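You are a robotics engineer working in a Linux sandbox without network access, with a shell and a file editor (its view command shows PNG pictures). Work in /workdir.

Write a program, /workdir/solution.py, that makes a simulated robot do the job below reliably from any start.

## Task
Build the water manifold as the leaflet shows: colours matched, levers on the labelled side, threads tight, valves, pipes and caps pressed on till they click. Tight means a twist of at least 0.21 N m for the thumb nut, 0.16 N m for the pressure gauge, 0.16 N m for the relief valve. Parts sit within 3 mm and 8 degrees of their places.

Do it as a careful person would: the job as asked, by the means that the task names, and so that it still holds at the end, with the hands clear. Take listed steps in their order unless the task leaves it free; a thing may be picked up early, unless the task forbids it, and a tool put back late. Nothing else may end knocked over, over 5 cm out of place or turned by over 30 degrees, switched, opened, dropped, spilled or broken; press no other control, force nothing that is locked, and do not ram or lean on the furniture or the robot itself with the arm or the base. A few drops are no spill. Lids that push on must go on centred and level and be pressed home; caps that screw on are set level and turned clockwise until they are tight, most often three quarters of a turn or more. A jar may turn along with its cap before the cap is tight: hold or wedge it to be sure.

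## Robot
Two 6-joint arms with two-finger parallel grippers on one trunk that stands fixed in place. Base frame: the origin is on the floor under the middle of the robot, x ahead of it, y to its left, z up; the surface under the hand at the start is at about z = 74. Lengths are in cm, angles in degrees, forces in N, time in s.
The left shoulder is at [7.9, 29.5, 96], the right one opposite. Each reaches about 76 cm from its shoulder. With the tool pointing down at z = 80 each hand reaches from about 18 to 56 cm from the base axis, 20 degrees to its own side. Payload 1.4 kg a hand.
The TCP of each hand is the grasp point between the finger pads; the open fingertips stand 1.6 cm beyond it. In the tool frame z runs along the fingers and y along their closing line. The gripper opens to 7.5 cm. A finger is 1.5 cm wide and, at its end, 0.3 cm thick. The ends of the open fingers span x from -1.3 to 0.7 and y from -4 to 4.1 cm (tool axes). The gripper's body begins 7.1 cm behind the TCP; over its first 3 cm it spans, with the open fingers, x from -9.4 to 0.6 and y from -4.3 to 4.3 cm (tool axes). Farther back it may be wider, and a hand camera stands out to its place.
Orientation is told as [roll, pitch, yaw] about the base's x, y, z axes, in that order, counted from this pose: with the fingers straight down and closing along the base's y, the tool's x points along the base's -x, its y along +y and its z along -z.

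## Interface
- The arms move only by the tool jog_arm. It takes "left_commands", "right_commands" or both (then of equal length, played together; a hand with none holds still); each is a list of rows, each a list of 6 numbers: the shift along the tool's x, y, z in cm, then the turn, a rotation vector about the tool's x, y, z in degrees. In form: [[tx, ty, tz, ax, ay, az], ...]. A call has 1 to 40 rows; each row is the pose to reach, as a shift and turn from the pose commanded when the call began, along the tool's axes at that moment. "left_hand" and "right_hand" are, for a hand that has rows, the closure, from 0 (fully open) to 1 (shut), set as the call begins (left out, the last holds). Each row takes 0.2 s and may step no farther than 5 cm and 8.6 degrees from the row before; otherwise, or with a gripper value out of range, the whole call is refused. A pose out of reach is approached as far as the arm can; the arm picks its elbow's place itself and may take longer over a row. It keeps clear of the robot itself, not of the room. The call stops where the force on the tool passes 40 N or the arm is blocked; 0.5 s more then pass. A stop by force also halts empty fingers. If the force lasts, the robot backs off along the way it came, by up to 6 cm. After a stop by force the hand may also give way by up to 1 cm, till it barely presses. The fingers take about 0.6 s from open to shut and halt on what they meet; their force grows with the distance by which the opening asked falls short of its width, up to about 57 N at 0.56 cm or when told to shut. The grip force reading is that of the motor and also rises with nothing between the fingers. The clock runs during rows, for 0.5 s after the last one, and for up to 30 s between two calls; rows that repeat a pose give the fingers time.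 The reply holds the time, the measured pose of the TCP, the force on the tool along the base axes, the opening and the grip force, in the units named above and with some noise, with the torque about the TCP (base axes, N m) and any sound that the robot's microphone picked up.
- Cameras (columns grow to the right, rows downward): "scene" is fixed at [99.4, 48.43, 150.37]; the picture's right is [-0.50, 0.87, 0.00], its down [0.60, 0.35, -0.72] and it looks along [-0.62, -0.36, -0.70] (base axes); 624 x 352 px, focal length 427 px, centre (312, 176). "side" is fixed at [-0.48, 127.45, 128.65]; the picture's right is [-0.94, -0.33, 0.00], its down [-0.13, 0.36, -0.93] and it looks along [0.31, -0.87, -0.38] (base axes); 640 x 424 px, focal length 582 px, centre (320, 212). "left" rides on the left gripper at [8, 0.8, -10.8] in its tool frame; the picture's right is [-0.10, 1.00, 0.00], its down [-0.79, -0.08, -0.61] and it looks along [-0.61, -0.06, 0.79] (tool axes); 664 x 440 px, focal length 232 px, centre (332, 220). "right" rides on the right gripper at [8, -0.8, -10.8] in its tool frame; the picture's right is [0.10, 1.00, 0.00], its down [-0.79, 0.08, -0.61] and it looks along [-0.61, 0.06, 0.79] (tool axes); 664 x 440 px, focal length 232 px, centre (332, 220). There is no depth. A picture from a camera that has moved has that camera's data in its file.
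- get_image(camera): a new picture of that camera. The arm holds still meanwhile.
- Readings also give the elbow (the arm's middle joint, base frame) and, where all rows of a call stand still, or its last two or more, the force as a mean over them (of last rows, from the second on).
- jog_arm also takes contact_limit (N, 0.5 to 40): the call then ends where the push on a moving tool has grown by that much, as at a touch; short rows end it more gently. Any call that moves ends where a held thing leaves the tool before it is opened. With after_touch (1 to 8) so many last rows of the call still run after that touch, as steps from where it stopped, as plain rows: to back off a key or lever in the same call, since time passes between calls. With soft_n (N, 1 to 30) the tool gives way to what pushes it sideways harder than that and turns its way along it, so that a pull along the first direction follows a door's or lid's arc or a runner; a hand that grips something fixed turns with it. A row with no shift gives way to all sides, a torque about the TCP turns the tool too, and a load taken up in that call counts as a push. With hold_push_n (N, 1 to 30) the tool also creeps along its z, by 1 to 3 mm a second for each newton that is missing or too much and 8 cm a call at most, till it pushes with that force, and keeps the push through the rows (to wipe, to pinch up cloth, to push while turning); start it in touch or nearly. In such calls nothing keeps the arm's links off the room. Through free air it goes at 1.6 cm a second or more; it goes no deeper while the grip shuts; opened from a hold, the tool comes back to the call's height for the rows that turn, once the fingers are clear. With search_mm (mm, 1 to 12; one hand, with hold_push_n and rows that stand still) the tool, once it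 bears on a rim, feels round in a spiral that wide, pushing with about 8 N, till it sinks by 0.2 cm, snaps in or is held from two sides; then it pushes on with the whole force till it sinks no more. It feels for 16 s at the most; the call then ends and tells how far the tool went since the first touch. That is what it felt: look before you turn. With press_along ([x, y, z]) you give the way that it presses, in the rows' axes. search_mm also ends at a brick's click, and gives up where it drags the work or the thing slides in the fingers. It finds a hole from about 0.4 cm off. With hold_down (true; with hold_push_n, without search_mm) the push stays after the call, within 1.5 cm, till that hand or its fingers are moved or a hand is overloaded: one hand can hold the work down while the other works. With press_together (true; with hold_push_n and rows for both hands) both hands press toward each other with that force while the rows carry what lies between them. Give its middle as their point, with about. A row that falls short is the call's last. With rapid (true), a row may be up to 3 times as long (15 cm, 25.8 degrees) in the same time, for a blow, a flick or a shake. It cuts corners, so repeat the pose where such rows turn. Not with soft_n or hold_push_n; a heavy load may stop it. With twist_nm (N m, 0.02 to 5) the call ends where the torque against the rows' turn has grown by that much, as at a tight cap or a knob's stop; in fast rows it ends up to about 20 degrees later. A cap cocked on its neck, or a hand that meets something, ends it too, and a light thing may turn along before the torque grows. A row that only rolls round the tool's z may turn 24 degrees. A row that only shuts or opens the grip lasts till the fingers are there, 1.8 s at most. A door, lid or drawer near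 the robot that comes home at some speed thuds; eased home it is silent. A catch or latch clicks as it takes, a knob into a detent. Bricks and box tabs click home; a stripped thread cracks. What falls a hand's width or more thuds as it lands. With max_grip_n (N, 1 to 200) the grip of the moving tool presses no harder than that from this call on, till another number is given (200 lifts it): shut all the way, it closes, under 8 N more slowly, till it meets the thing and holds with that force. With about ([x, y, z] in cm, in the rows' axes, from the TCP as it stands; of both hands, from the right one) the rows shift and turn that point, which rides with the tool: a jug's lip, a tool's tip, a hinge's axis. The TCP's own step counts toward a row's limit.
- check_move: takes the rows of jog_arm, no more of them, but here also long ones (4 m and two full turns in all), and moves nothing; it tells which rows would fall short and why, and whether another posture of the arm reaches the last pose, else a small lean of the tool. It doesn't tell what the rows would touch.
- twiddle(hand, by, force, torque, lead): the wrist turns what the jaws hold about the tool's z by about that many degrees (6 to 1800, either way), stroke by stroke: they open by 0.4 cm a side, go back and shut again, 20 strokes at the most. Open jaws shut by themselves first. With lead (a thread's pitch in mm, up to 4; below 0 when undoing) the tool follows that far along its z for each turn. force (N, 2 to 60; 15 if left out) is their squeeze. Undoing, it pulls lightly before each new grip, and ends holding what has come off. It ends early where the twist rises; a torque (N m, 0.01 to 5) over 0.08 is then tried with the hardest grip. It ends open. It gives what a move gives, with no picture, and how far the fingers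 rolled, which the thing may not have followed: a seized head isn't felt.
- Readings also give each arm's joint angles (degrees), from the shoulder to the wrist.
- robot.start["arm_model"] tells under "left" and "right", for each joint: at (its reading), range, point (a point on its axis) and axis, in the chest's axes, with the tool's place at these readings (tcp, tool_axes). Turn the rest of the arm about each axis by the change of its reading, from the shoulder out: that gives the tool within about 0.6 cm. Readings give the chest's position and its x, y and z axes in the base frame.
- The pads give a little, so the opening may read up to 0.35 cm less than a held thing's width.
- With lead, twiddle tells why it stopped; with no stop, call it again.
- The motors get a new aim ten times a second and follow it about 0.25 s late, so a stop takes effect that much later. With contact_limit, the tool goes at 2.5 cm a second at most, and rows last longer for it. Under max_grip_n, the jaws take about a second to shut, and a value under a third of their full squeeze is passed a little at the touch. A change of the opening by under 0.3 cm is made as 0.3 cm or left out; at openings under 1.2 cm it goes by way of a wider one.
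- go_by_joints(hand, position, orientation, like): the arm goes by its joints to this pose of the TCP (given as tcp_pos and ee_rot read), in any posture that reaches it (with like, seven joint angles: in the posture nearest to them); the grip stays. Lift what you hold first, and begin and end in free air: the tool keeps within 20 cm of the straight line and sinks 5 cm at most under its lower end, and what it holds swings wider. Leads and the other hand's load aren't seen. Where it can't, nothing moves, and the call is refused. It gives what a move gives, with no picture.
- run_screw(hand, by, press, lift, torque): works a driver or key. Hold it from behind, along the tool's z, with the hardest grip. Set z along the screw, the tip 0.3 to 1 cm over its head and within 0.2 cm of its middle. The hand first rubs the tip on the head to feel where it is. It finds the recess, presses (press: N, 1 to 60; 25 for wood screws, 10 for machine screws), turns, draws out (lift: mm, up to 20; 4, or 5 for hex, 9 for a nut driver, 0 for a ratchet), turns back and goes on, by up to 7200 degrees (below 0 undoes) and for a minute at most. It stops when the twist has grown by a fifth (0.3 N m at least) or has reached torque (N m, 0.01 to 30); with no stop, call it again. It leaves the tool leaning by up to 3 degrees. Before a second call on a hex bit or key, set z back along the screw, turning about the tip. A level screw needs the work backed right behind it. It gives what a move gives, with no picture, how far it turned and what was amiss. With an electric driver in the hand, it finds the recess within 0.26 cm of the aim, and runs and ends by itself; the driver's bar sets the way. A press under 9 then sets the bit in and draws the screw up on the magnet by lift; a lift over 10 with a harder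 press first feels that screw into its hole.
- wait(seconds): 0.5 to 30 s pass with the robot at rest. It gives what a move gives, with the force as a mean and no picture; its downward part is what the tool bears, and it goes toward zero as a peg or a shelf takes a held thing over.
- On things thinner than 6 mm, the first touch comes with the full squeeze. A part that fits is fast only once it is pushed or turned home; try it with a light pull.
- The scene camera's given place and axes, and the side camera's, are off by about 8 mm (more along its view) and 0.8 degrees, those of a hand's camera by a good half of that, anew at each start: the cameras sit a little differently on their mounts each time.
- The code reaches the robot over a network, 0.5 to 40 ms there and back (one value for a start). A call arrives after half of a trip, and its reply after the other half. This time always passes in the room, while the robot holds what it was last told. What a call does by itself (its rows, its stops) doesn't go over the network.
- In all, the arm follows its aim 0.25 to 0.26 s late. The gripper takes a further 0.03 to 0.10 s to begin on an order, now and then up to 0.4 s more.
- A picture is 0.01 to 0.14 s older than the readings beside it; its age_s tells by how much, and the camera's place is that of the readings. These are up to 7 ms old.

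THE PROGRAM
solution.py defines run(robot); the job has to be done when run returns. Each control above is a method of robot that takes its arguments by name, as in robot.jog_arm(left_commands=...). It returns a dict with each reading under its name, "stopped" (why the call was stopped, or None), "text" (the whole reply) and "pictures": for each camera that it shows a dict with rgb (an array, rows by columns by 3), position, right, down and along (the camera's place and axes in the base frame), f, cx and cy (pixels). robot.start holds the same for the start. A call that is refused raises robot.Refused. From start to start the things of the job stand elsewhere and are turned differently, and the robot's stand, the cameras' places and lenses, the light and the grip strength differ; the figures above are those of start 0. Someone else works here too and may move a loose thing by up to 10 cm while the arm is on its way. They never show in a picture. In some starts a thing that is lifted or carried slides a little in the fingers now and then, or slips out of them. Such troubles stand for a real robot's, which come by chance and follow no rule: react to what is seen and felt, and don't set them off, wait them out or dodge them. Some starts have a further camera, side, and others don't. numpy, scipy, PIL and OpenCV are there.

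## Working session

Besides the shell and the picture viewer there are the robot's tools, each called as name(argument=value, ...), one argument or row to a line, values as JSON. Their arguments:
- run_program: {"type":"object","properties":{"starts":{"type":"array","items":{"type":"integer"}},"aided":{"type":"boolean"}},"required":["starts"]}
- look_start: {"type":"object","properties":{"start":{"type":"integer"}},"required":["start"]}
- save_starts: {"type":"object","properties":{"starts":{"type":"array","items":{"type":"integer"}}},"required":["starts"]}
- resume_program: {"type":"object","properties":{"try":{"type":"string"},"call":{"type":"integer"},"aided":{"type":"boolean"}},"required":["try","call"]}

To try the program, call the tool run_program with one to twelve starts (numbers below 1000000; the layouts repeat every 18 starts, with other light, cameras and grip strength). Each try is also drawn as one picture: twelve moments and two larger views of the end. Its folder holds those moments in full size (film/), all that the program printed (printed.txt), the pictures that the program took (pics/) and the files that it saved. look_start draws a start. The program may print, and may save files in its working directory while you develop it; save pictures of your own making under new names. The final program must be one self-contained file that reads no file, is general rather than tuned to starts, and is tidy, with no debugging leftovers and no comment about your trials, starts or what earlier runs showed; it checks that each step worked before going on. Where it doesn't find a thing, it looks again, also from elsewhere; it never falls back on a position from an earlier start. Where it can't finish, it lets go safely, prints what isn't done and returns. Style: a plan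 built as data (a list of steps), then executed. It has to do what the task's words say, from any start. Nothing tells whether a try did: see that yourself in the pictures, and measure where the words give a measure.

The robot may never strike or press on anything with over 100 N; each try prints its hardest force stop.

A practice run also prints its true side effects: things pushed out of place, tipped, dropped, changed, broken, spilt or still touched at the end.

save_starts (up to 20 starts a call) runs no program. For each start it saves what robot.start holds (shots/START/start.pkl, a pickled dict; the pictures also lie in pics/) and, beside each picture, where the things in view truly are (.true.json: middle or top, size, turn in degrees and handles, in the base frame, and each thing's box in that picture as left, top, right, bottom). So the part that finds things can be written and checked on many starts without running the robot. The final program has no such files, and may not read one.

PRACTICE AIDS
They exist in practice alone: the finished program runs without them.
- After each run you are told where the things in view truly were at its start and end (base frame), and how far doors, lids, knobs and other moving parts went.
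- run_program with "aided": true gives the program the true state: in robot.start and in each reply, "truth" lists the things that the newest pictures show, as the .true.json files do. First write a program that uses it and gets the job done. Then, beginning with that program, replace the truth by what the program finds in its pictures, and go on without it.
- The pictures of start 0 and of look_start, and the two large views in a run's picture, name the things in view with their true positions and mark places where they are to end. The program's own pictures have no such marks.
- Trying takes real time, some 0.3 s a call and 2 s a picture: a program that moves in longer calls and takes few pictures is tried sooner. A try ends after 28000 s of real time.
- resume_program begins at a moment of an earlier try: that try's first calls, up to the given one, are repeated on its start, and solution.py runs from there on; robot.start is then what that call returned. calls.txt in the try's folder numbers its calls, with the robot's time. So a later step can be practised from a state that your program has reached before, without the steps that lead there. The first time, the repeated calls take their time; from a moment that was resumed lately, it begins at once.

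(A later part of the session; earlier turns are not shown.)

```bash
cd /workdir && pkill -f tmp/h3.py; pkill -f "h3"; cat src/85_joints.py src/90_job.py
```

```text
# ---------------------------------------------------------------- making parts fast

@dataclass
class Loose:
    """A part that slides down over a stud and lies there.

    Its foot meets its mate at the rise above its seat, and it has found its way once it is lower by the entry.
    It then sinks to a height over its seat that lies between the lowest and the proud one.
    """
    rise: float
    entry: float
    spins, felt, hop, lowest, proud = 0, False, (0.6,), -0.5, np.inf

    def strain(self, arm, tools, point):
        """What it costs the arm to make the part fast from each of these poses."""
        return np.zeros(tools.shape[:-2])

    def fasten(self, arm, descent, fresh):
        """Gives whether the part is fast. One that is fresh on its mate may be left for a better grasp."""
        descent.sink(1.1)
        return descent.height < 0.4


@dataclass
class Bridging(Loose):
    """A part that goes over two studs at once, so that neither end may stay up."""
    felt, proud = True, 1.2

    def fasten(self, arm, descent, fresh):
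        descent.sink(1.1)
        return descent.height < self.proud


@dataclass
class Threaded(Loose):
    """A part that is screwed down, stroke by stroke, till it takes a twist in N m. The pace is the turn of a row."""
    pitch: float
    turns: float
    twist: float
    pace: float
    spins, felt, lowest = 3, True, 0.25

    def strain(self, arm, tools, point):
        return 4.5 * np.clip((leaning(tools) - 22 * DEG) / (20 * DEG), 0, 1)

    def fasten(self, arm, descent, fresh):
        if fresh and leaning(arm.tool) > 45 * DEG:
            return False
        screw, stops = Screw(arm, self, descent.height), 0
        if not fresh:
            screw.regrip()
            if screw.tighten():
                return True
        while screw.turned < 2 * math.pi * (self.turns + 3) and stops < 8:
            stopped_at = screw.stroke()
            screw.regrip()
            if stopped_at is not None:
                if screw.tighten():
                    return True
                stops += 1
                screw.last = max(stopped_at - 6 * DEG, screw.first + 35 * DEG)
                screw.regrip()
        return False


class Screw:
    """Turns the held part clockwise about its own upright axis, however the hand leans."""

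    def __init__(self, arm, thread, height):
        self.arm, self.thread, self.height = arm, thread, max(height, 0.0)
        self.axis = arm.load[:3, 3]
        self.home = pose(self.axis, about(Z, heading(arm.load))) @ inverse(arm.hold)
        self.turned, self.angle, self.trim, self.frictions = 0.0, 0.0, 0.0, [0.08]
        _, self.first, self.last, self.opening = max(self.strokes(margin) for margin in (0.85, 0.65, 0.5))
        arm.line(self.home)
        log('  screw from', round(self.first / DEG), 'to', round(self.last / DEG), 'opening', round(self.opening, 2), 'height', round(self.height, 2))

    def strokes(self, margin):
        """The worth, the ends and the opening of the longest stroke with the fingers so far from the part."""
        arm, angles = self.arm, np.arange(-50, 101, 5) * DEG
        obstacles, opening = arm.scene.obstacles(arm.held), arm.width + 2 * margin
        joints = arm.solve(shifted(self.tool(angles), -self.height * Z))
        free = np.array([arm.chain.margin(each) > 2 * DEG and obstacles.gap(arm.balls_at(each, opening), 0.4) > 0.3
                         and arm.own_gap(each, opening) > 0.1 for each in joints])
        runs, middle = ndimage.label(free)[0], abs(angles - 20 * DEG).argmin()
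        if not free[middle]:
            return -margin, 5 * DEG, 40 * DEG, opening
        first, last = angles[runs == runs[middle]][[0, -1]]
        return (last - first) * margin ** 0.3, min(first, last - 35 * DEG), last, opening

    def tool(self, angle):
        sunk = min(self.thread.pitch * self.turned / (2 * math.pi), self.height)
        return shifted(swing(about(Z, -angle), self.axis) @ self.home, -sunk * Z)

    def turn_to(self, angle, pace=8 * DEG, width=None, **options):
        """Turns the hand; where the fingers are to move, it waits for them first."""
        arm = self.arm
        angles = np.linspace(self.angle, angle, int(abs(angle - self.angle) / pace) + 2)
        joints = arm.solve(shifted(self.tool(angles), self.trim * Z))
        if not np.isfinite(joints).all():
            raise Trouble(f"the {arm.side} arm cannot turn the {arm.held.kind.name}")
        poses = list(arm.chain.forward(joints)[0])
        reply = arm.play(poses[1:] if width is None else [arm.command, *poses], width, **options)
        self.angle = -twist_between(self.home, arm.tool)[2] if reply["stopped"] else angle
        if arm.emptied:
            raise Trouble(f"the fingers lost the {arm.held.kind.name}")
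        return reply

    def stroke(self):
        """Shuts the fingers and turns. Gives the angle at which a twist has stopped that, if one has."""
        start = self.angle
        reply = self.turn_to(self.last, self.thread.pace, 0.0, twist_nm=self.thread.twist + 0.09)
        self.turned += max(self.angle - start, 0)
        log('    stroke', round(self.turned / DEG), tw(self.tool(self.angle), self.arm.tool), self.arm.moment, self.arm.width, force(self.arm), reply["stopped"] and round(self.angle / DEG), truth(self.arm))
        if reply["stopped"]:
            return self.angle
        self.frictions.append(min(abs(self.arm.moment[2]), 0.2))
        return None

    def regrip(self):
        """Opens the fingers and turns them back to where the strokes begin; that is sooner once they meet something."""
        if self.turn_to(self.first, width=self.opening, twist_nm=0.4 + max(self.arm.moment[2], 0))["stopped"]:
            log('    regrip stopped', round(self.angle / DEG), self.arm.moment)
            self.first = np.clip(self.angle + 8 * DEG, self.first, self.last - 35 * DEG)
            self.turn_to(self.first, width=self.opening)
        self.trim = np.clip(self.trim + 0.6 * (self.tool(self.first) - self.arm.tool)[2, 3], -0.6, 0.6)

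    def tighten(self):
        """Shuts the fingers and turns on in small steps. Gives whether it is the part itself that bears the twist."""
        twists, friction = [0.0, 0.0], np.median(self.frictions)
        self.turn_to(self.first, width=0.0)
        while self.angle < self.first + 25 * DEG and min(twists[-2:]) < self.thread.twist + 0.15:
            self.turn_to(self.angle + (1.5 if twists[-1] > 0.1 else 2.5) * DEG)
            twists.append(self.arm.moment[2] - friction)
        self.turned += self.angle - self.first
        log('    tighten', np.array(twists[2:]), 'friction', friction, tw(self.tool(self.angle), self.arm.tool), truth(self.arm))
        return min(twists[-2:]) > self.thread.twist + 0.07


@dataclass
class Snapped(Loose):
    """A part that is pressed on till it clicks. It is lifted clear between the places that it feels at."""
    felt, hop = True, (1.5, 1.5)

    def strain(self, arm, tools, point):
        most = arm.chain.most_push(arm.solve(tools), apply(inverse(arm.calibration.foot), point))
        return 4.5 * np.clip((40 - most) / 20, 0, 1) ** 1.5

    def fasten(self, arm, descent, fresh):
        part, press, push = arm.held, Press(arm, descent), 3.0
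        log('  most push', round(press.most))
        if fresh and press.most < 18:
            return part.clicked
        while not part.clicked and push < press.most:
            push = min(push + 2.5, press.most)
            if press.bear(push)["stopped"]:
                return part.clicked
        for push in (min(push + 2, press.most), 0.6 * push, 0.25 * push, 0):
            if press.bear(push)["stopped"]:
                break
        return part.clicked


@dataclass
class Socketed(Snapped):
    """A long part that is pressed into a socket. It would tip in fingers that lean much."""
    proud = 0.6

    def strain(self, arm, tools, point):
        return super().strain(arm, tools, point) + 12 * np.clip((leaning(tools) - 30 * DEG) / (12 * DEG), 0, 1)


class Press:
    """Pushes the held part straight down. The soft joints are each set ahead by what their share of the push needs."""

    def __init__(self, arm, descent):
        self.arm, self.descent, self.trim, self.bend = arm, descent, np.zeros(3), np.zeros(6)
        self.upright = pose(arm.load[:3, 3], about(Z, heading(arm.load)))
        self.point = apply(inverse(arm.calibration.foot), arm.load[:3, 3])
        self.most = min(arm.chain.most_push(arm.joints, self.point), 42.0)

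    @property
    def actual(self):
        """The part's pose, allowing for the bend that the motors do not tell."""
        return self.arm.tool_at(self.arm.joints - self.bend) @ self.arm.hold

    def bear(self, push):
        arm, actual = self.arm, self.actual
        self.upright[2, 3] = actual[2, 3]
        self.trim = 0.85 * self.trim + np.clip(0.5 * twist_between(actual, self.upright)[:3], -DEG, DEG)
        torques = push * arm.chain.levers(arm.joints, self.point)
        self.bend = 0.62 * arm.calibration.give * torques
        joints = arm.reach(nudged(self.upright, np.r_[self.trim, 0, 0, 0]) @ inverse(arm.hold))
        joints = joints + self.descent.sag + self.bend + torques / Chain.STIFFNESS
        reply = arm.play(arm.path(arm.chain.forward(joints)[0], 2.0))
        log('    press', round(push), tw(self.descent.seat, self.actual), 'trim', self.trim / DEG, force(arm), arm.moment, reply["stopped"], heard(reply), truth(arm))
        if arm.emptied:
            raise Trouble(f"the fingers lost the {arm.held.kind.name}")
        return reply
# ---------------------------------------------------------------- the job

@dataclass(eq=False)
class Fitting:
    """One part of the leaflet: what goes on what, how far along it and how high over its foot, and how it holds.

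    Where the kind is given by colour, the label at the port decides.
    """
    name: str
    kind: object
    base: str
    along: float
    height: float
    joint: Loose
    port: int = None


@dataclass(eq=False)
class LeverCheck:
    """A look at a fitted valve's lever, which is set right if it is off by more than the tolerance."""
    name: str
    valve: Fitting
    tolerance: float


ENDS = [("inlet", 1), ("far", -1)]
SLEEVE_ON_STUD, BAR_ON_STUDS = Loose(rise=4.7, entry=0.6), Bridging(rise=2.5, entry=0.55)
NUT_THREAD = Threaded(rise=2.08, entry=0.6, pitch=0.125, turns=6, twist=0.21, pace=8 * DEG)
STUB_THREAD = Threaded(rise=1.2, entry=0.3, pitch=0.2, turns=3, twist=0.16, pace=5 * DEG)
VALVE_FIT, CAP_FIT = Snapped(rise=1.5, entry=0.35), Snapped(rise=1.35, entry=0.35)
PIPE_FIT = Socketed(rise=1.55, entry=0.5)
VALVE_STEP = [Fitting(f"valve {k + 1}", VALVES, "bar", along, BAR_TOP, VALVE_FIT, k) for k, along in enumerate(PORTS)]

# The leaflet's steps in their order. The tasks within one step may be done in any order.
PLAN = [
    [Fitting(f"spacer at the {end} end", SPACER, "plate", k * STUD_SPAN, PLATE_TOP, SLEEVE_ON_STUD) for end, k in ENDS],
    [Fitting("bar", BAR, "plate", 0, PLATE_TOP + SPACER.height, BAR_ON_STUDS)],
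    [Fitting(f"thumb nut at the {end} end", NUT, "plate", k * STUD_SPAN, PLATE_TOP + SPACER.height + TAB, NUT_THREAD)
     for end, k in ENDS],
    [Fitting("pressure gauge", GAUGE, "bar", STUB_SPAN, BAR_TOP, STUB_THREAD)],
    [Fitting("relief valve", RELIEF, "bar", -STUB_SPAN, BAR_TOP, STUB_THREAD)],
    VALVE_STEP,
    [LeverCheck(f"lever check at {valve.name}", valve, 4 * DEG) for valve in VALVE_STEP],
    [Fitting(f"pipe {k + 1}", PIPES, f"valve {k + 1}", 0, 3.45, PIPE_FIT, k) for k in range(len(PORTS))],
    [Fitting(f"cap {k + 1}", CAP, f"pipe {k + 1}", 0, 5.55, CAP_FIT) for k in range(len(PORTS))],
    [LeverCheck(f"last lever check at {valve.name}", valve, 7 * DEG) for valve in VALVE_STEP],
]
ROUNDS, TRIES = 3, 4
FAULTS = (Trouble, ValueError, IndexError)


class Job:
    """Carries the plan out, and keeps track of what is where."""

    def __init__(self, robot):
        self.scene = Scene()
        self.arms = [Arm(robot, side, self.scene) for side in ("left", "right")]
        self.random = np.random.default_rng(0)
        self.labels, self.tumbled, self.lost_at = None, False, None
        self.parts, self.done, self.fast, self.shunned = {}, set(), set(), {}

    def use(self, arm):
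        """Makes room for one arm."""
        for other in self.arms:
            if other is not arm:
                park(other)
        return arm

    def nearer_arm(self, point):
        return min(self.arms, key=lambda arm: size(apply(arm.calibration.foot, arm.chain.points[0]) - point))

    def prepare(self):
        """Calibrates both arms and finds the parts."""
        for arm in self.arms:
            calibrate(self.use(arm), self.scene)
        place_trunk(self.arms, self.scene)
        for _ in range(2):
            if self.scene.missing():
                self.survey(table_places(self.scene))

    def survey(self, places):
        """Looks over some places of the table: drops the parts that have gone from there and finds the missing ones."""
        scene, shots = self.scene, []
        scene.surveyed = False
        for arm in self.arms:
            own = places[arm.sign * (places[:, 1] - scene.plate[1, 3]) > -3]
            if len(own) > 0.15 * len(places):
                own = scan(self.use(arm), scene, own, self.random)
                if arm.sign not in scene.trays and (tray := search_tray(own, scene, arm.sign)) is not None:
                    scene.trays[arm.sign] = tray
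                shots += own
        if shots and not scene.leaflet_seen and (foot := search_leaflet(shots, scene)) is not None:
            scene.leaflet, scene.leaflet_seen = leaflet_at(foot, 1.2), True
        for part in scene.parts:
            views = [] if part.mounted else best_shots(shots, part.centre, 2)
            if views and size(views[0].origin - part.centre) < 36:
                if part.edges < 0.5 and part.unsure or all(track([view], scene, part, 1.0) is False for view in views):
                    log('  stale', part.kind.name, part.centre)
                    scene.forget(part)
        if shots and scene.missing():
            scene.parts += find_parts(shots, scene, places, self.tumbled)
        scene.surveyed = True
        log_survey(self, shots)

    def loose_part(self, kind, goal, rank=0):
        """The loose part of a kind that is nearest to its goal, or the next by rank. Looks for one if none is known."""
        scene, places = self.scene, table_places(self.scene)
        for radius in (13, np.inf, np.inf, None):
            parts = [part for part in scene.parts if part.kind is kind and not part.mounted]
            if self.lost_at is None and parts:
                return sorted(parts, key=lambda part: (part.edges < 0.4, size(part.centre - goal[:3, 3])))[rank % len(parts)]
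            if radius is None:
                raise Trouble(f"no {kind.name} is to be seen")
            if self.lost_at is not None:
                places, self.lost_at = places[np.linalg.norm((places - self.lost_at)[:, :2], axis=1) < radius], None
            self.survey(places)
            self.tumbled |= kind in scene.missing()
            places = table_places(scene)

    def kind_for(self, fitting):
        if fitting.port is None:
            return fitting.kind
        if self.labels is None:
            bar = self.parts["bar"]
            self.labels = read_labels(self.use(self.nearer_arm(bar.centre)), bar)
        return fitting.kind[self.labels[fitting.port]]

    def place_for(self, fitting):
        """Where a fitting's part is to sit, upright, in the plate's axes."""
        base = np.eye(4) if fitting.base == "plate" else inverse(self.scene.plate) @ self.parts[fitting.base].frame
        mouth = apply(base, (0, fitting.along, fitting.height + fitting.joint.rise))
        return pose(mouth - Z * fitting.joint.rise, about(Z, heading(base)))

    def fetch(self, fitting, wanted, goal):
        """Takes a part in a grasp that serves at its goal, setting it down and taking it anew as often as needed."""
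        shunned = self.shunned.setdefault(fitting.name, [])
        for _ in range(8):
            part = wanted
            try:
                if part.unsure:
                    examine(self.use(self.nearer_arm(part.centre)), part)
                if not part.mounted:
                    self.scene.ground(part)
                carry = plan_carry(self.arms, self.scene, part, goal, fitting.joint, shunned)
                log_carry(fitting, carry.part, carry)
                arm, part = self.use(carry.arm), carry.part
                turned_anew = part.mounted and not part.kind.keyed
                part.frame = pose(part.frame[:3, 3], carry.end[:3, :3]) if turned_anew else carry.start
                shunned.append((arm, 0, part.frame @ carry.grasp.frame))
                reach_down(arm, part, carry.grasp)
            except (Gone, HemmedIn):
                if part.mounted:
                    find_plate(arm)
                if not part.mounted or len(shunned) > 2 and fitting.name not in self.fast:
                    self.lose(part, part.centre)
                raise
            if carry.shove:
                self.lose(part, part.centre)
                arm.check(arm.shift((carry.end - carry.start)[:3, 3], 0.5))
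                raise Trouble(f"the {part.kind.name} had to be pushed into the open first")
            take_hold(arm, part, carry.grasp)
            shunned.pop()
            if not part.mounted:
                lift(arm)
                debug_drop(arm)
            if carry.final:
                shunned.append((arm, 1, carry.end @ carry.grasp.frame))
                return carry
            set_down(arm, carry.end)
        raise Trouble(f"the {wanted.kind.name} does not get nearer to its place")

    def fit(self, fitting, attempt):
        """Fetches a fitting's part, puts it on its mate, makes it fast and checks it."""
        scene, joint = self.scene, fitting.joint
        goal = self.place_for(fitting)
        debug_twist(self, fitting, goal)
        part = self.parts.get(fitting.name) or self.loose_part(self.kind_for(fitting), scene.plate @ goal, attempt // 2)
        carry = self.fetch(fitting, part, scene.plate @ goal)
        arm, place, fresh = carry.arm, inverse(scene.plate) @ carry.end, not part.mounted
        if fresh:
            part.clicked = False
            descent = self.enter(arm, place, joint)
            part.frame, part.mounted, self.parts[fitting.name] = arm.load, True, part
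        else:
            squared = pose(arm.load[:3, 3], carry.end[:3, :3]) @ inverse(arm.hold)
            if not arm.line(squared, twist_nm=0.6)["stopped"] and part.kind.keyed:
                arm.settle(squared, 0.3, 0.3, 4)
            log('  squared', tw(squared, arm.tool), arm.moment, truth(arm))
            descent = Descent(arm, pose([*arm.load[:2, 3], carry.end[2, 3]], carry.end[:3, :3]), joint.rise)
            descent.sink(0.8)
        fast = joint.fasten(arm, descent, fresh)
        let_go(arm)
        self.judge(fitting, part, place, fast, inspect(arm, part, place, fast))

    def judge(self, fitting, part, place, fast, miss):
        """Counts a fitting as done if it felt fast and looks right, or if it has felt fast twice."""
        if miss is None and not (fast and fitting.joint.felt):
            self.lose(part, part.centre)
            raise Trouble(f"the {part.kind.name} is not on its place")
        right = miss is None or looks_right(miss)
        if not (fast and (right or fitting.name in self.fast) or right and not fitting.joint.felt):
            self.fast |= {fitting.name} if fast else set()
            raise Trouble(f"the {part.kind.name} is not home yet")
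        seat = self.scene.plate @ place
        part.frame = seat if miss is None else nudged(seat, miss * [0, 0, 1, 1, 1, 0])
        self.done.add(fitting.name)

    def check_lever(self, check, attempt):
        """Measures a valve's lever, and takes the valve again to turn it if it is off."""
        valve, place = self.parts[check.valve.name], self.place_for(check.valve)
        turn = lever_turn(self.use(self.nearer_arm(valve.centre)), valve, place, check.tolerance)
        valve.frame = pose(valve.frame[:3, 3], about(Z, heading(self.scene.plate @ place) + turn))
        if abs(turn) > min(check.tolerance + attempt * DEG, 7 * DEG):
            self.fast.add(check.valve.name)
            self.fit(check.valve, attempt)
            raise Trouble(f"the {valve.kind.name} had to be turned by {turn / DEG:.0f} degrees")
        self.done.add(check.name)

    def enter(self, arm, place, joint):
        """Brings the held part to its mate and feels it in. A part that will not come up again is in as well."""
        for again, stride in enumerate((0.085, 0.15, 0.11)):
            descent = Descent(arm, present(arm, place, joint.rise, again > 0), joint.rise)
            descent.approach()
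            if descent.feel_in(joint.entry, joint.hop, stride):
                descent.sink(0.8)
                if descent.is_in(joint.lowest, joint.proud):
                    return descent
            arm.check(arm.shift(Z * (joint.rise + 3 - descent.height), 1.0))
            if descent.height < joint.rise + 0.9:
                descent.sink(0.8)
                return descent
        raise Trouble(f"the {arm.held.kind.name} does not find its way in")

    def lose(self, part, near):
        """Notes that a part has to be looked for."""
        self.scene.forget(part)
        self.parts = {name: other for name, other in self.parts.items() if other is not part}
        self.fast &= set(self.parts)
        self.lost_at = near if part.edges > 0.3 else None

    def recover(self):
        """Brings the hands back to being empty and clear, whatever has gone wrong."""
        for arm in self.arms:
            if arm.held and arm.held.mounted:
                let_go(arm)
            elif arm.emptied:
                self.lose(arm.held, arm.tool[:3, 3])
                arm.held, self.tumbled = None, True
            elif arm.held:
                part = arm.held
                arm.shift(3 * self.scene.way_up(arm.tool), 1.0)
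                set_down(arm, plan_stop(self.arms, self.scene, arm))
                part.unsure |= self.tumbled and part.kind.squat
            if arm.gap_at(arm.joints, self.scene.obstacles(), OPEN) < CLEAR or arm.width < 1:
                arm.relax(min(arm.width + 1, OPEN))
                arm.shift(5 * self.scene.way_up(arm.tool), 1.0)

    def do(self, step):
        """Does the tasks of one step; one that keeps failing is tried again after the others."""
        building = isinstance(step[0], Fitting)
        for _, task, attempt in itertools.product(range(ROUNDS if building else 1), step, range(TRIES)):
            if task.name not in self.done:
                try:
                    log_step(self, task)
                    (self.fit if building else self.check_lever)(task, attempt)
                except FAULTS as trouble:
                    print(f"{task.name}: {trouble}")
                    log_trouble(task, trouble)
                    self.tidy_up()
        if building and any(task.name not in self.done for task in step):
            raise Trouble("a step failed again and again")

    def tidy_up(self):
        for _ in range(3):
            try:
                return self.recover()
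            except FAULTS as trouble:
                print(f"while clearing the hands: {trouble}")
                log_trouble(None, trouble)

    def finish(self):
        self.tidy_up()
        for arm in self.arms:
            try:
                park(arm)
            except FAULTS as trouble:
                print(trouble)


def run(robot):
    job = Job(robot)
    try:
        job.prepare()
        for step in PLAN:
            job.do(step)
    except FAULTS as trouble:
        print(f"Giving up: {trouble}")
    job.finish()
    left = [task.name for step in PLAN for task in step if task.name not in job.done]
    print(f"Not done: {', '.join(left)}" if left else "The manifold is built.")
```

```bash
cd /workdir && cat src/70_plan.py; cat lab.py
```

```text
# ---------------------------------------------------------------- choosing arms, grasps and stops on the way

TIP_CORNERS = np.array([(0.65, 0, FINGERTIP), (-0.72, 0, FINGERTIP)])
LOWEST = hand_balls(4.0)[ConvexHull(hand_balls(4.0)[:, :3]).vertices]
SKEW, STEEP_SKEW = 0.2, 0.45


@dataclass(eq=False)
class Grasp:
    """A pose of the tool in a part's axes, with the grip it serves and the opening that clears the part."""
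    frame: np.ndarray
    grip: Grip
    span: float


@functools.cache
def grasps_of(kind):
    """The grasps in which nothing but the finger pads touches the part."""
    found, skin = [], np.vstack([solid.skin(0.25) for solid in kind.solids])
    skin = skin if kind.keyed else np.vstack([skin, apply(SPINS[2], skin)])
    for grip in kind.grips:
        leans = [0] if grip.endwise else [lean for lean in range(-175, 181, 5)
                                          if grip.leans[0] <= abs(lean) <= grip.leans[1]]
        for spin, lean, roll in itertools.product(grip.turns, leans, (90, -90) if grip.endwise else [0]):
            frame = tool_pose((0, 0, grip.height), spin * DEG, lean * DEG, roll * DEG)
            sideways = frame[:3, 1] * np.sign(frame[0, 1]) * grip.offset
            frame = shifted(frame, sideways - frame[:3, 2] * (FINGERTIP - grip.depth) - frame[:3, 0] * PAD_MIDDLE)
            if abs(lean) > 40:
                inward = unit(frame[:3, 2] * [1, 1, 0])
                frame = shifted(frame, -inward * max((apply(frame, TIP_CORNERS) @ inward).max() - grip.depth - 0.1, 0))
            points = apply(inverse(frame), skin)
            points[:, 1] = abs(points[:, 1])
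            beyond = points[points[:, 1] > grip.width / 2 + grip.bulge] - Y * grip.width / 2
            if all((solid.distance(beyond + shift * X) > 0).all() for solid in FINGER_ROOM for shift in (-0.2, 0.2)):
                found.append(Grasp(frame, grip, grip.width if kind is BAR else 2 * points[:, 1].max()))
    return found


def stances(kind, frame):
    """All poses in which a part looks the same as in this one."""
    return frame[..., None, :, :] @ (SPINS[:1] if kind.keyed else SPINS)


def reach_costs(arm, tools, rises, skew=SKEW):
    """About what it costs the arm to stand at these heights over each pose; infinite where it cannot.

    The skew is how steep the fingers' closing line may be.
    """
    costs = np.full(tools.shape[:-2], np.inf, np.float32)
    likely = (abs(tools[..., 2, 1]) < skew) & (tools[..., 2, 2] < 0.2)
    lowest = (tools[likely][:, 2, :3] @ LOWEST[:, :3].T - LOWEST[:, 3]).min(-1) + tools[likely][:, 2, 3]
    likely[likely] = lowest > TABLE + 0.1
    if likely.any():
        tools = tools[likely]
        usual = arm.solve(arm.calibration.foot @ tool_pose((42, 12 * arm.sign, 79), pitch=-15 * DEG))
        links = inverse(arm.calibration.arm_error(usual)) @ tools @ inverse(arm.link_to_tool)
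        joints = np.array([arm.chain.backward(shifted(links, rise * Z)) for rise in rises])
        margin = arm.chain.margin(joints).min(0)
        costs[likely] = np.where(margin > 3.5 * DEG, 2 * np.exp(-margin / (5 * DEG))
                                 + leaning(tools) ** 2 + 6 * abs(tools[:, 2, 1])
                                 + 0.08 * np.nan_to_num(joints[0, :, 5]) ** 2, np.inf)
    return costs


def astride_rim(scene, tool, width):
    """Whether the fingers would catch a tray's rim as they shut from this opening."""
    tips = apply(tool, TIP_CORNERS[:, None] + np.outer([-0.5, 0.5], Y) * width)
    in_tray = scene.floor(tips) == TABLE + TRAY_FLOOR
    return ((in_tray[:, 0] != in_tray[:, 1]) & (tips[..., 2].min(1) < TABLE + TRAY_RIM + 0.1)).any()


def room(arm, tool, width, obstacles, rise):
    """The hand's least gap on its way up from a pose; below zero if it touches there or cannot reach."""
    up = arm.scene.way_up(tool)
    joints = arm.solve(shifted(tool, [0 * up, rise / 2 * up, rise * up]))
    if arm.chain.margin(joints).min() < 3 * DEG or astride_rim(arm.scene, tool, width):
        return -1.0
    spheres = arm.balls_at(joints[0], width)
    if obstacles.gap(spheres, 0.1) < 0.08 or arm.own_gap(joints, width) < 0.1:
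        return -1.0
    return obstacles.gap(np.vstack([spheres + [*height * up, 0] for height in np.arange(0.7, rise + 0.7, 0.8)]), 1.0)


@dataclass
class Carry:
    """One carry of a part, or a mere shove with open fingers. The poses are the part's, turned as the grasp needs it."""
    part: Part
    arm: Arm
    grasp: Grasp
    start: np.ndarray
    end: np.ndarray
    final: bool = False
    shove: bool = False


class HemmedIn(Trouble):
    """No hand finds room round a loose part."""


def free_spots(arms, scene, part):
    """A few places on the bare table at which a part may be set down: before the plate, and near each arm."""
    spots = apply(scene.plate, np.c_[tuple(combinations(np.arange(-20, 10, 1.5), np.arange(-54, 55, 1.5), [0]))])
    spots[:, 2] = scene.floor(spots)
    spots = spots[spots[:, 2] < TABLE + PLATE_TOP - 0.1]
    obstacles, radius = scene.obstacles(part), part.kind.reach + 1.2
    ring = turned(about(Z, np.arange(16) * math.pi / 8), X * radius)
    around = np.vstack([balls(np.vstack([ring, ring * 0.65, ring * 0.3]) + 0.7 * Z, 0.3), [[0, 0, radius + 2, radius]]])
    wishes = [apply(scene.plate, (x, y, 0)) for x, y in [(-11, 0), (-11, 9), (-11, -9), (-16, 0)]]
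    wishes += [apply(arm.calibration.foot, (x, y * arm.sign, TABLE)) for arm in arms for x, y in [(30, 8), (38, 30)]]
    chosen = []
    for wish in wishes:
        for spot in spots[np.argsort(np.linalg.norm(spots - wish, axis=1))[:150]]:
            if all(size(spot - other) > 3.5 for other in chosen) and obstacles.gap(around + [*spot, 0], 0.4) > 0.3:
                chosen.append(spot)
                break
    return chosen


def free_stops(arms, scene, part):
    """Poses in which a part may be set down on its way.

    The table leaves the hand too little room for a quarter turn, so a squat part may be left to tip the last bit itself.
    """
    kind, obstacles = part.kind, scene.obstacles(part)
    if kind is BAR:
        frames = [scene.plate @ pose(-back * X) for back in (7.5, 10, 13, 16)]
        return [frame for frame in frames if obstacles.gap(placed(frame, balls(kind.skin + 0.5 * Z, 0))) > 0.4]
    rests = [rest for rest in kind.rests if rest[2, 2] > -0.5]
    rests += [kind.resting(tilt) for tilt in (10, 100) if kind.squat and part.frame[2, 2] < 0.5]
    frames = [pose(rotation=about(Z, yaw * DEG)) @ rest for rest in rests
              for yaw in (range(0, 360, 20) if kind.keyed or abs(rest[2, 2]) < 0.99 else [0])]
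    return [shifted(frame, spot) for spot in free_spots(arms, scene, part) for frame in frames]


def unsteady(kind, frames):
    """Whether a part that is let go in these poses may tip or roll."""
    return kind.squat & (abs(frames[..., 2, 2]) < 0.99) | (kind in PIPES.values()) & (frames[..., 2, 2] > 0.9)


def plan_stop(arms, scene, arm):
    """Where the arm can set down the part that it holds, as it holds it."""
    part, obstacles = arm.held, scene.obstacles(arm.held)
    poses = stances(part.kind, np.array(free_stops(arms, scene, part))).reshape(-1, 4, 4)
    tools = poses @ inverse(arm.hold)
    costs = reach_costs(arm, tools, [0, 5]) + 2.0 * unsteady(part.kind, poses)
    for k in np.argsort(costs)[:min(np.isfinite(costs).sum(), 200)]:
        if room(arm, tools[k], min(arm.width + 1, OPEN), obstacles, 5.0) > 0.2:
            return poses[k]
    raise Trouble(f"the {arm.side} arm finds no place to set the {part.kind.name} down")


def skew_for(part):
    return STEEP_SKEW if part.kind.propped(part.frame) else SKEW


def first_grasps(arms, part, skew=STEEP_SKEW):
    """The ways in which an arm reaches a part where it lies, cheapest first, as the arm, the grasp and the part's pose."""
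    grasps, starts = grasps_of(part.kind), stances(part.kind, part.frame)
    tools = starts @ np.array([grasp.frame for grasp in grasps])[:, None]
    costs = np.array([reach_costs(arm, tools, [0, 5], skew) for arm in arms]) + [[grasp.grip.cost] for grasp in grasps]
    order = np.transpose(np.unravel_index(np.argsort(costs, None)[:np.isfinite(costs).sum()], costs.shape))
    return [(arms[side], grasps[grasp], starts[stance]) for side, grasp, stance in order[:1500]]


def grasp_room(arm, grasp, frame, obstacles):
    return room(arm, frame @ grasp.frame, min(grasp.span + 0.8, OPEN), obstacles, 5.0)


def plan_aside(arms, scene, part, away_from):
    """How to move a part to the open table just as it lies, well away from a point; None if that cannot be done."""
    obstacles = scene.obstacles(part)
    spots = [spot for spot in free_spots(arms, scene, part) if size(spot - away_from) > 9]
    roomy = (option for option in first_grasps(arms, part) if spots and grasp_room(*option, obstacles) > 0.1)
    for arm, grasp, start in itertools.islice(roomy, 20):
        level = shifted(start, -np.r_[part.centre[:2], apply(start, part.kind.corners)[:, 2].min()])
        ends = np.vstack([shifted(SPINS @ level, spot) for spot in spots])
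        costs = reach_costs(arm, ends @ grasp.frame, [0, 5], STEEP_SKEW)
        for end in ends[np.argsort(costs)[:min(np.isfinite(costs).sum(), 30)]]:
            if grasp_room(arm, grasp, end, obstacles) > 0.2:
                return Carry(part, arm, grasp, start, end)
    return None


def plan_clearing(arms, scene, part):
    """How to take away a loose neighbour that is in the hand's way to a part; None if that would not help."""
    loose = [other for other in scene.parts if not other.mounted and other is not part]
    fixed, near = scene.obstacles(part, *loose), [other for other in loose if size(other.centre - part.centre) < 14]
    roomy = (option for option in first_grasps(arms, part, skew_for(part)) if grasp_room(*option, fixed) > 0.1)
    hindrances = [[other for other in near if grasp_room(*option, Obstacles([other.body], 0.0)) < 0.5]
                  for option in itertools.islice(roomy, 30)]
    if not all(hindrances):
        return None
    carries = (plan_aside(arms, scene, other, part.centre) for other in dict.fromkeys(sum(sorted(hindrances, key=len), [])))
    return next(filter(None, carries), None)


def plan_shove(arms, scene, part):
    """How to push a hemmed-in part into the open, with the fingertips over the trays' rim; None if that cannot be done."""
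    obstacles = scene.obstacles(part)
    core = balls(apply(part.frame, Z * np.linspace(0.5, part.kind.height - 0.5, 6)[:, None]), 0.4)
    for (arm, grasp, start), far in itertools.product(first_grasps(arms, part), (3.5, -3.5)):
        tool, width = start @ grasp.frame, min(grasp.span + 0.8, OPEN)
        push = far * unit(tool[:3, 1] * [1, 1, 0])
        raised = shifted(tool, Z * max(TABLE + TRAY_RIM + 0.25 - apply(tool, TIP_CORNERS)[:, 2].min(), 0))
        if (all(obstacles.gap(core + [*share * push, 0]) > 0 for share in (0.2, 0.4, 0.7, 1))
                and all(room(arm, shifted(raised, share * push), width, obstacles, 4.0) > 0.1 for share in (0, 0.5, 1))):
            return Carry(part, arm, Grasp(inverse(start) @ raised, grasp.grip, grasp.span), start,
                         shifted(start, push), shove=True)
    return None


def plan_carry(arms, scene, part, goal, joint, shunned):
    """The first carry on the cheapest way that brings a part to its goal, by way of stops on the table if need be.

    At the goal the hand needs the room and the strength that the joint asks. The shunned poses of the tool, each with
    its arm and with 0 for the start or 1 for the goal, are those that have failed; poses like them cost more.
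    """
    kind, obstacles, rise, stroke = part.kind, scene.obstacles(part), joint.rise + 1.5, joint.spins
    grasps = grasps_of(kind)
    frames, extra = np.array([grasp.frame for grasp in grasps]), np.float32([grasp.grip.cost for grasp in grasps])

    def priced(poses, rises, skew=SKEW):
        tools = stances(kind, np.array(poses))[:, None] @ frames[:, None]
        return np.stack([reach_costs(arm, tools, rises, skew) + extra[:, None] / 2 for arm in arms], 1)

    failures = 0 if part.mounted else sum(node == 0 for _, node, _ in shunned)
    if failures > 1 and (carry := plan_clearing(arms, scene, part)):
        return carry
    if failures % 3 == 2 and abs(part.frame[2, 2]) < 0.5 and (carry := plan_shove(arms, scene, part)):
        return carry
    poses = [part.frame, goal]
    costs = np.vstack([priced([part.frame], [0, 5], skew_for(part)), priced([goal], [0, 3 if part.mounted else rise])])
    costs[1] = np.mean([np.roll(costs[1], -k, -1) for k in range(stroke + 1)], 0) * 2
    costs[1] += [np.nan_to_num(joint.strain(arm, stances(kind, goal) @ frames[:, None], goal[:3, 3])) for arm in arms]
    for arm, node, tool in shunned:
        alike = np.einsum("...ij,ij", (stances(kind, poses[node]) @ frames[:, None])[..., :3, :3], tool[:3, :3]) > 2.8
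        costs[node] += 0.8 * alike * (node == 0)
        costs[node, arms.index(arm)] += 0.8 * alike
    checked = set()

    def holds(node, side, grasp):
        """Puts the hand's room into a grasp's cost at a place. Gives whether the cost stays as it was."""
        entry = (node, side, grasp, costs[node, side, grasp].argmin())
        if entry in checked:
            return True
        checked.add(entry)
        tools = stances(kind, poses[node])[(entry[3] + np.arange(stroke + 1 if node == 1 else 1)) % 24] @ frames[grasp]
        width, gap = min(grasps[grasp].span + (0.5 if node == 1 else 0.8), OPEN), 1.0
        for tool, height in zip(tools, [rise if node == 1 else 5.0] + [0.5] * stroke):
            gap = min(gap, room(arms[side], tool, width, obstacles, height)) if gap > 0 else gap
        costs[entry] += np.inf if gap < 0.08 else (1 - gap) ** 2 + 6 * math.exp(-gap / 0.2) * (gap < 1)
        return gap >= 1

    for hops, limit in [(1, np.inf)] if part.mounted else [(1, 5.0), (5, np.inf)]:
        if hops > 1:
            poses += free_stops(arms, scene, part)
            costs = np.vstack([costs, *[priced([stop], [2.5]) + np.float32(2 * unsteady(kind, stop)) for stop in poses[2:]]])
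        least = costs.min(-1).reshape(len(poses), -1)
        for _ in range(4000):
            total, way = cheapest_way(least, hops)
            if not total < limit:
                break
            entries = [(node, *divmod(link, len(grasps))) for a, link, b in way for node in (a, b)]
            if all([holds(*entry) for entry in entries]):
                (_, side, grasp), (node, _, _) = entries[:2]
                start, end = (stances(kind, poses[k])[costs[k, side, grasp].argmin()] for k in (0, node))
                return Carry(part, arms[side], grasps[grasp], start, end, node == 1)
            for node, side, grasp in entries:
                least[node, side * len(grasps) + grasp] = costs[node, side, grasp].min()
        log_plan(costs, hops, len(checked))
    if part.mounted or not np.isfinite(costs[1]).any():
        raise Trouble(f"no arm can bring the {kind.name} to its place")
    carry = plan_aside(arms, scene, part, part.centre) or plan_clearing(arms, scene, part) or plan_shove(arms, scene, part)
    if carry is None:
        raise HemmedIn(f"no hand can get at the {kind.name}")
    return carry


def cheapest_way(costs, hops):
    """The cheapest chain of (place, grasp, place) from place 0 to place 1, given each grasp's cost at each place."""
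    reached, trail, best = np.r_[0.0, np.full(len(costs) - 1, np.inf)], [], (np.inf, [])
    while len(trail) < hops and reached.min() < best[0]:
        taken = reached[:, None] + costs
        put = taken.min(0) + costs
        trail.append((taken.argmin(0), put.argmin(1)))
        reached = put.min(1)
        if reached[1] < best[0]:
            way, node = [], 1
            for sources, links in trail[::-1]:
                way.insert(0, (sources[links[node]], links[node], node))
                node = way[0][0]
            best = (reached[1], way)
        reached[:2] = np.inf
        reached += 3.0
    return best


"""dev harness: logging, checkpoints, fake robot for offline planning"""
import sys,os,pickle,time,traceback
sys.path.insert(0,'/workdir')
import sol,rec
from sol import *
np.set_printoptions(precision=2,suppress=True,linewidth=190)
BYNAME={k.name:k for k in STOCK}
_LOG=[None]; ROBOT=[None]
def log(*a):
    if _LOG[0] is None: _LOG[0]=open('dbg.txt','a')
    print(f'[{ROBOT[0].n if ROBOT[0] else 0}]',*a,file=_LOG[0],flush=True)
class P(pickle.Pickler):
    def persistent_id(s,o):
        if isinstance(o,Kind): return ('kind',o.name)
        if isinstance(o,(rec.Rec,Replay)): return ('robot',)
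class U(pickle.Unpickler):
    def persistent_load(s,p): return BYNAME[p[1]] if p[0]=='kind' else ROBOT[0]
def save(obj,name): P(open(name,'wb')).dump(obj)
def load(name):
    r=U(open(name,'rb')).load()
    if isinstance(r,tuple) and hasattr(r[1],'scene'):
        for k,v in r[1].shunned.items(): v[:]=[x for x in v if isinstance(x,tuple)]
        for a in r[1].arms:
            if a.palette and len(a.palette.table)<COLOURS:
                t=a.palette.table; a.palette.table=np.vstack([t,np.maximum(t[BRASS],t[[BLACK,BRIGHT]].max(0)//2)])
    return r
BIG=set()
def pack(*item):
    with open('pack.pkl','ab') as f: pickle.dump(item,f)
class PackP(P):
    def persistent_id(s,o):
        if isinstance(o,np.ndarray) and o.nbytes>2e5:
            import zlib; h=zlib.crc32(o.tobytes())
            if h not in BIG: BIG.add(h); pack('big',h,zlib.compress(pickle.dumps(o),3))
            return ('big',h)
        return P.persistent_id(s,o)
def checkpoint(state,tag=''):
    import io,zlib; b=io.BytesIO(); PackP(b).dump((ROBOT[0].n,state)); pack('ck',ROBOT[0].n,zlib.compress(b.getvalue(),3)); log('checkpoint',tag)
def picture(im):
    import cv2
    if isinstance(ROBOT[0],Replay): cv2.imwrite(f'z_{ROBOT[0].n:04d}.png',im[:,:,::-1])
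    else: pack('z',ROBOT[0].n,cv2.imencode('.jpg',np.ascontiguousarray(im[:,:,::-1]),[cv2.IMWRITE_JPEG_QUALITY,88])[1].tobytes())
def unpack(run):
    import io,zlib,cv2; big={}
    class V(U):
        def persistent_load(s,p): return big[p[1]] if p[0]=='big' else U.persistent_load(s,p)
    with open(run+'/pack.pkl','rb') as f:
        while True:
            try: k,n,b=pickle.load(f)
            except (EOFError,pickle.UnpicklingError): break
            if k=='big': big[n]=pickle.loads(zlib.decompress(b))
            elif k=='ck': save(V(io.BytesIO(zlib.decompress(b))).load(),f'{run}/ck_{n}.pkl')
            else: cv2.imwrite(f'{run}/z_{n:04d}.png',cv2.imdecode(np.frombuffer(b,np.uint8),1))
def begin(robot):
    """wraps the robot; gives the saved state when resumed"""
    ROBOT[0]=rec.Rec(robot)
    if robot.start['time']>0:
        n,state=load(open('/workdir/resume.txt').read().strip()); ROBOT[0].n=n
        return ROBOT[0],state
    return ROBOT[0],None
class Fake:
    """a robot that stands still, for offline planning"""
    def __init__(s,start=0): s.start=pickle.load(open(f'/workdir/shots/{start}/start.pkl','rb'))
    def wait(s,**k): return s.start
    def get_image(s,camera): return s.start
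def tw(a,b):
    d=twist_between(a,b); return np.r_[d[:3]/DEG,d[3:]]
def debug(shot,bodies,p,tag='',half=4.5):
    import show,cv2
    if ROBOT[0] is None: return
    im=np.hstack([show.zoom(shot,[],p,half,300),show.zoom(shot,bodies,p,half,300)])
    cv2.putText(im,tag,(50,14),0,.5,(0,255,255),1); picture(im)
LAST={}; FORCE={}; PLATE0=[None]
def heard(r): return ' '.join(l for l in r['text'].split('\n') if l.startswith('heard'))
def log_force(arm,F,r):
    FORCE[arm.side]=F; LAST[0]=r
    if ROBOT[0]: watch_yaws(r)
    if r.get('time',0)>CAP_S[0]: raise TimeUp()
    if ROBOT[0] and (r.get('stopped') and 'twist' not in r['stopped'] or heard(r) and 'snap' not in heard(r)): log('   !!',arm.side,r.get('stopped'),heard(r),F)
def force(arm): return 'F'+str(FORCE[arm.side].round(0))
def truth(arm,kind=None):
    """true places of things of the held kind that are near the tool, from the plate's middle"""
    kind=kind or (arm.held and arm.held.kind); T=LAST[0].get('truth') or []
    for t in T:
        if 'plate' in t['name']: PLATE0[0]=np.array([*t['centre'][:2],74])
    if not kind or PLATE0[0] is None: return ''
    c=[t for t in T if t['name']==kind.name and size(np.array(t['centre'])-arm.told[:3,3])<12]
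    if not c: return ''
    t=min(c,key=lambda t:size(np.array(t['centre'])-arm.told[:3,3]))
    return 'T(%.1f %.1f %.1f t%d y%d)'%(*(np.array(t['centre'])-PLATE0[0])[:2],t['foot_top_z'][0]-74,t['tilt'],t['yaw'])
def log_plan(costs,hops,n):
    if hops>1: log('  plan failed: start',np.isfinite(costs[0]).sum((1,2)),'goal',np.isfinite(costs[1]).sum((1,2)),'stops',len(costs)-2,'checked',n)
def lean(T): return round(np.degrees(np.arccos(-T[2,2].clip(-1,1)))*np.sign(T[2,0]))
def carry_text(c): return f"{c.arm.side[0]} w{c.grasp.width} {lean(c.start@c.grasp.frame)}>{lean(c.end@c.grasp.frame)}"+(' SHOVE' if c.shove else '')+('' if c.final else f" stop{c.end[:2,3].round()}{'u' if c.end[2,2]>.9 else ''}")
def log_carry(fitting,part,c): log(' carry',part.kind.name,part.centre,round(part.frame[2,2],2),carry_text(c))
T0=time.time()
def rss():
    import resource; return resource.getrusage(resource.RUSAGE_SELF).ru_maxrss//1024
def log_step(job,fitting):
    if ROBOT[0]: checkpoint(job,f'== {fitting.name} sim {LAST[0]["time"] if LAST else 0}')
def log_trouble(fitting,t): log('TROUBLE',fitting and fitting.name,t,'' if isinstance(t,Trouble) else traceback.format_exc())
def log_survey(job,shots):
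    log('survey',len(shots),'missing',[k.name for k in job.scene.missing()],'trays',{k:tw(job.scene.plate,v)[2:5] for k,v in job.scene.trays.items()})
def true_part(part):
    c=[t for t in LAST[0].get('truth') or [] if t['name']==part.kind.name]
    if not c: return ''
    t=min(c,key=lambda t:size(np.array(t['centre'])-part.centre)); return f"TRUE {t['centre']} tilt {t['tilt']}"
DROP=[0]; RNG=np.random.default_rng(os.getpid())
def debug_drop(arm):
    if not DROP[0]: return
    DROP[0]-=1; tool=shifted(arm.tool,[*RNG.uniform(-2,2,2),RNG.uniform(0,2)]); sc=arm.scene
    things=[apply(f,s.centre) for k,f in sc.trays.items() for s in PEGS[k]]+[apply(f,p) for f in sc.trays.values() for p in [(13.8,0,0),(0,12.3,0),(0,-12.3,0),(5,12.3,0),(-5,-12.3,0),(-5,12.3,0),(5,-12.3,0)]]
    things=sorted(things,key=lambda p:size(p-arm.load[:3,3])+RNG.uniform(0,8))
    for p,a in itertools.product(things,RNG.permutation([-45,-30,-15,0,30])):
        t=tool@pose(rotation=about(Y,a*DEG)); c=apply(t@arm.hold,arm.held.kind.middle); low=apply(t@arm.hold,arm.held.kind.corners)[:,2].min()
        t=shifted(t,[*(p-c)[:2]+RNG.uniform(-1,1,2),77.5-low]); j=arm.solve(t)
        if arm.chain.margin(j)>3*DEG and arm.gap_at(j,sc.obstacles(arm.held),arm.width+1.5)>1: arm.travel(t); break
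    log(' DROP',arm.held.kind.name,arm.load[:3,3],'tilt',round(np.degrees(np.arccos(arm.load[2,2].clip(-1,1)))))
    arm.play([arm.command]*2,arm.width+1.5); arm.shift(3*Z); arm.check(arm.play([arm.command]*3,0.0))
def true_yaw(kind):
    T=LAST[0].get('truth') or []; p=[t for t in T if 'plate' in t['name']]; c=[t for t in T if t['name']==kind.name]
    return f"TRUE {(c[0]['yaw']-p[0]['yaw']+180)%360-180:.1f} (plate {p[0]['yaw']})" if p and c else ''
YAWS={}
def watch_yaws(r):
    for t in r.get('truth') or []:
        if 'lever' in t['name'] and 79.7<t['foot_top_z'][0]<80.1:
            if abs(YAWS.get(t['name'],999)-t['yaw'])>2: log('   YAW',t['name'],t['yaw']); YAWS[t['name']]=t['yaw']
def debug_examine(shots,found,part):
    import show,cv2
    if ROBOT[0] is None: return
    im=np.hstack([show.zoom(sh,[f.body for f in found],part.centre,4.5,200) for sh in shots]); picture(np.pad(im,((0,100),(0,0),(0,0))))
def mode():
    m=dict(l.split() for l in open('/workdir/drops.txt') if l.strip()); return m.get(os.getcwd().split('start')[-1],'')
def debug_twist(job,fitting,goal):
    if ROBOT[0] and mode()=='twist' and fitting.name.startswith('valve') and fitting.name not in job.parts:
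        goal[:]=goal@pose(rotation=about(Z,[12,-9,0,20][fitting.port]*DEG))
class TimeUp(BaseException): pass
CAP_S=[3600]
for _n in 'true_yaw debug_examine debug_twist true_part debug_drop log tw debug heard log_force force truth log_plan log_carry log_step log_trouble log_survey'.split(): setattr(sol,_n,globals()[_n])
def replay_shot(run,n,arm):
    """the Shot that arm.look() gave at call n of a recorded run"""
    import dev
    for m,cam,p,last in dev.shots(run):
        if m==n:
            p=dict(p); p['rgb']=dev.rgb(p)
            class R:
                def wait(s,**k): return last
                def get_image(s,camera): return {'pictures':{camera:p}}
            arm.robot=R(); arm.joints=None; sh=arm.look(); return sh,p.get('truth')
def main(robot,steps=None,only=None):
    """like sol.run, but resumable"""
    robot,job=begin(robot)
    try:
        try:
            if job is None: job=Job(robot); job.prepare(); checkpoint(job,f'prepared real {time.time()-T0:.0f} cpu {time.process_time():.0f}')
            if mode()=='drop':
                CAP_S[0]=2400; job.labels=list(LABELLED); steps=0
                K=[VALVES['blue'],PIPES['red'],RELIEF,VALVES['red'],NUT,PIPES['blue'],VALVES['white'],CAP,GAUGE,VALVES['green'],PIPES['white'],SPACER,CAP,NUT]
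                for k,kind in enumerate(np.roll(K,-3*int(os.getcwd()[-1]))):
                    DROP[0]=2; f=Fitting(f'drop {k} {kind.name}',kind,'plate',0,PLATE_TOP,Loose(1.0,0.6))
                    for _ in range(7):
                        try:
                            log_step(job,f); spot=apply(job.scene.plate,((k%2)*4.6-2.3,(k//2-3)*4.2,PLATE_TOP)); goal=pose(spot)
                            p=job.loose_part(kind,pose(job.scene.plate[:3,3]+40*X) if DROP[0]==2 else goal) 
                            if DROP[0]<2: p=min([q for q in job.scene.parts if q.kind is kind],key=lambda q:q.frame[2,2]-2*q.unsure)
                            c=job.fetch(f,p,goal); set_down(c.arm,c.end); c.arm.look(); log(' PUT',true_part(p)); break
                        except FAULTS as t: log_trouble(f,t); job.tidy_up()
            for step in PLAN[:steps]: job.do([f for f in step if only is None or f.name in only])
        except Trouble as t: log('GIVING UP',t)
        job.finish(); checkpoint(job,f'END real {time.time()-T0:.0f} cpu {time.process_time():.0f} sim {LAST[0]["time"]} rss {rss()} done {len(job.done)}')
    except TimeUp: log('TIME UP')
    except Exception: log('CRASH',traceback.format_exc())
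class Replay:
    """feeds a recorded run's replies back, from call n on"""
    class Refused(Exception): pass
    def __init__(s,run,n=0):
        import dev
        s.L={x[0]:x for x in rec.load(run)}; s.n=n; s.pics={(m,c):p for m,c,p,l in dev.shots(run)}
        s.start=s.L[0][3]
    def __getattr__(s,name):
        if name.startswith('__'): raise AttributeError(name)
        def call(**kw):
            import dev
            s.n+=1; n,nm,k,r=s.L[s.n]; assert nm==name,(n,nm,name)
            if name=='get_image': r=dict(r); c=kw['camera']; p=dict(s.pics[n,c]); p['rgb']=dev.rgb(p); r['pictures']={c:p}
            return r
        return call
def offline(run,ck=None):
    """a Job (or None) wired to a replay of a run; logs go to stdout"""
    run=run if '/' in run else __import__('glob').glob('/workdir/runs/'+run)[0]
    ROBOT[0]=Replay(run,ck or 0); _LOG[0]=sys.stdout; os.makedirs('/workdir/tmp/off',exist_ok=True); run=os.path.abspath(run)
    job=load(f'{run}/ck_{ck}.pkl')[1] if ck else None
    os.chdir('/workdir/tmp/off'); os.system('rm -f z_*.png'); return job
```

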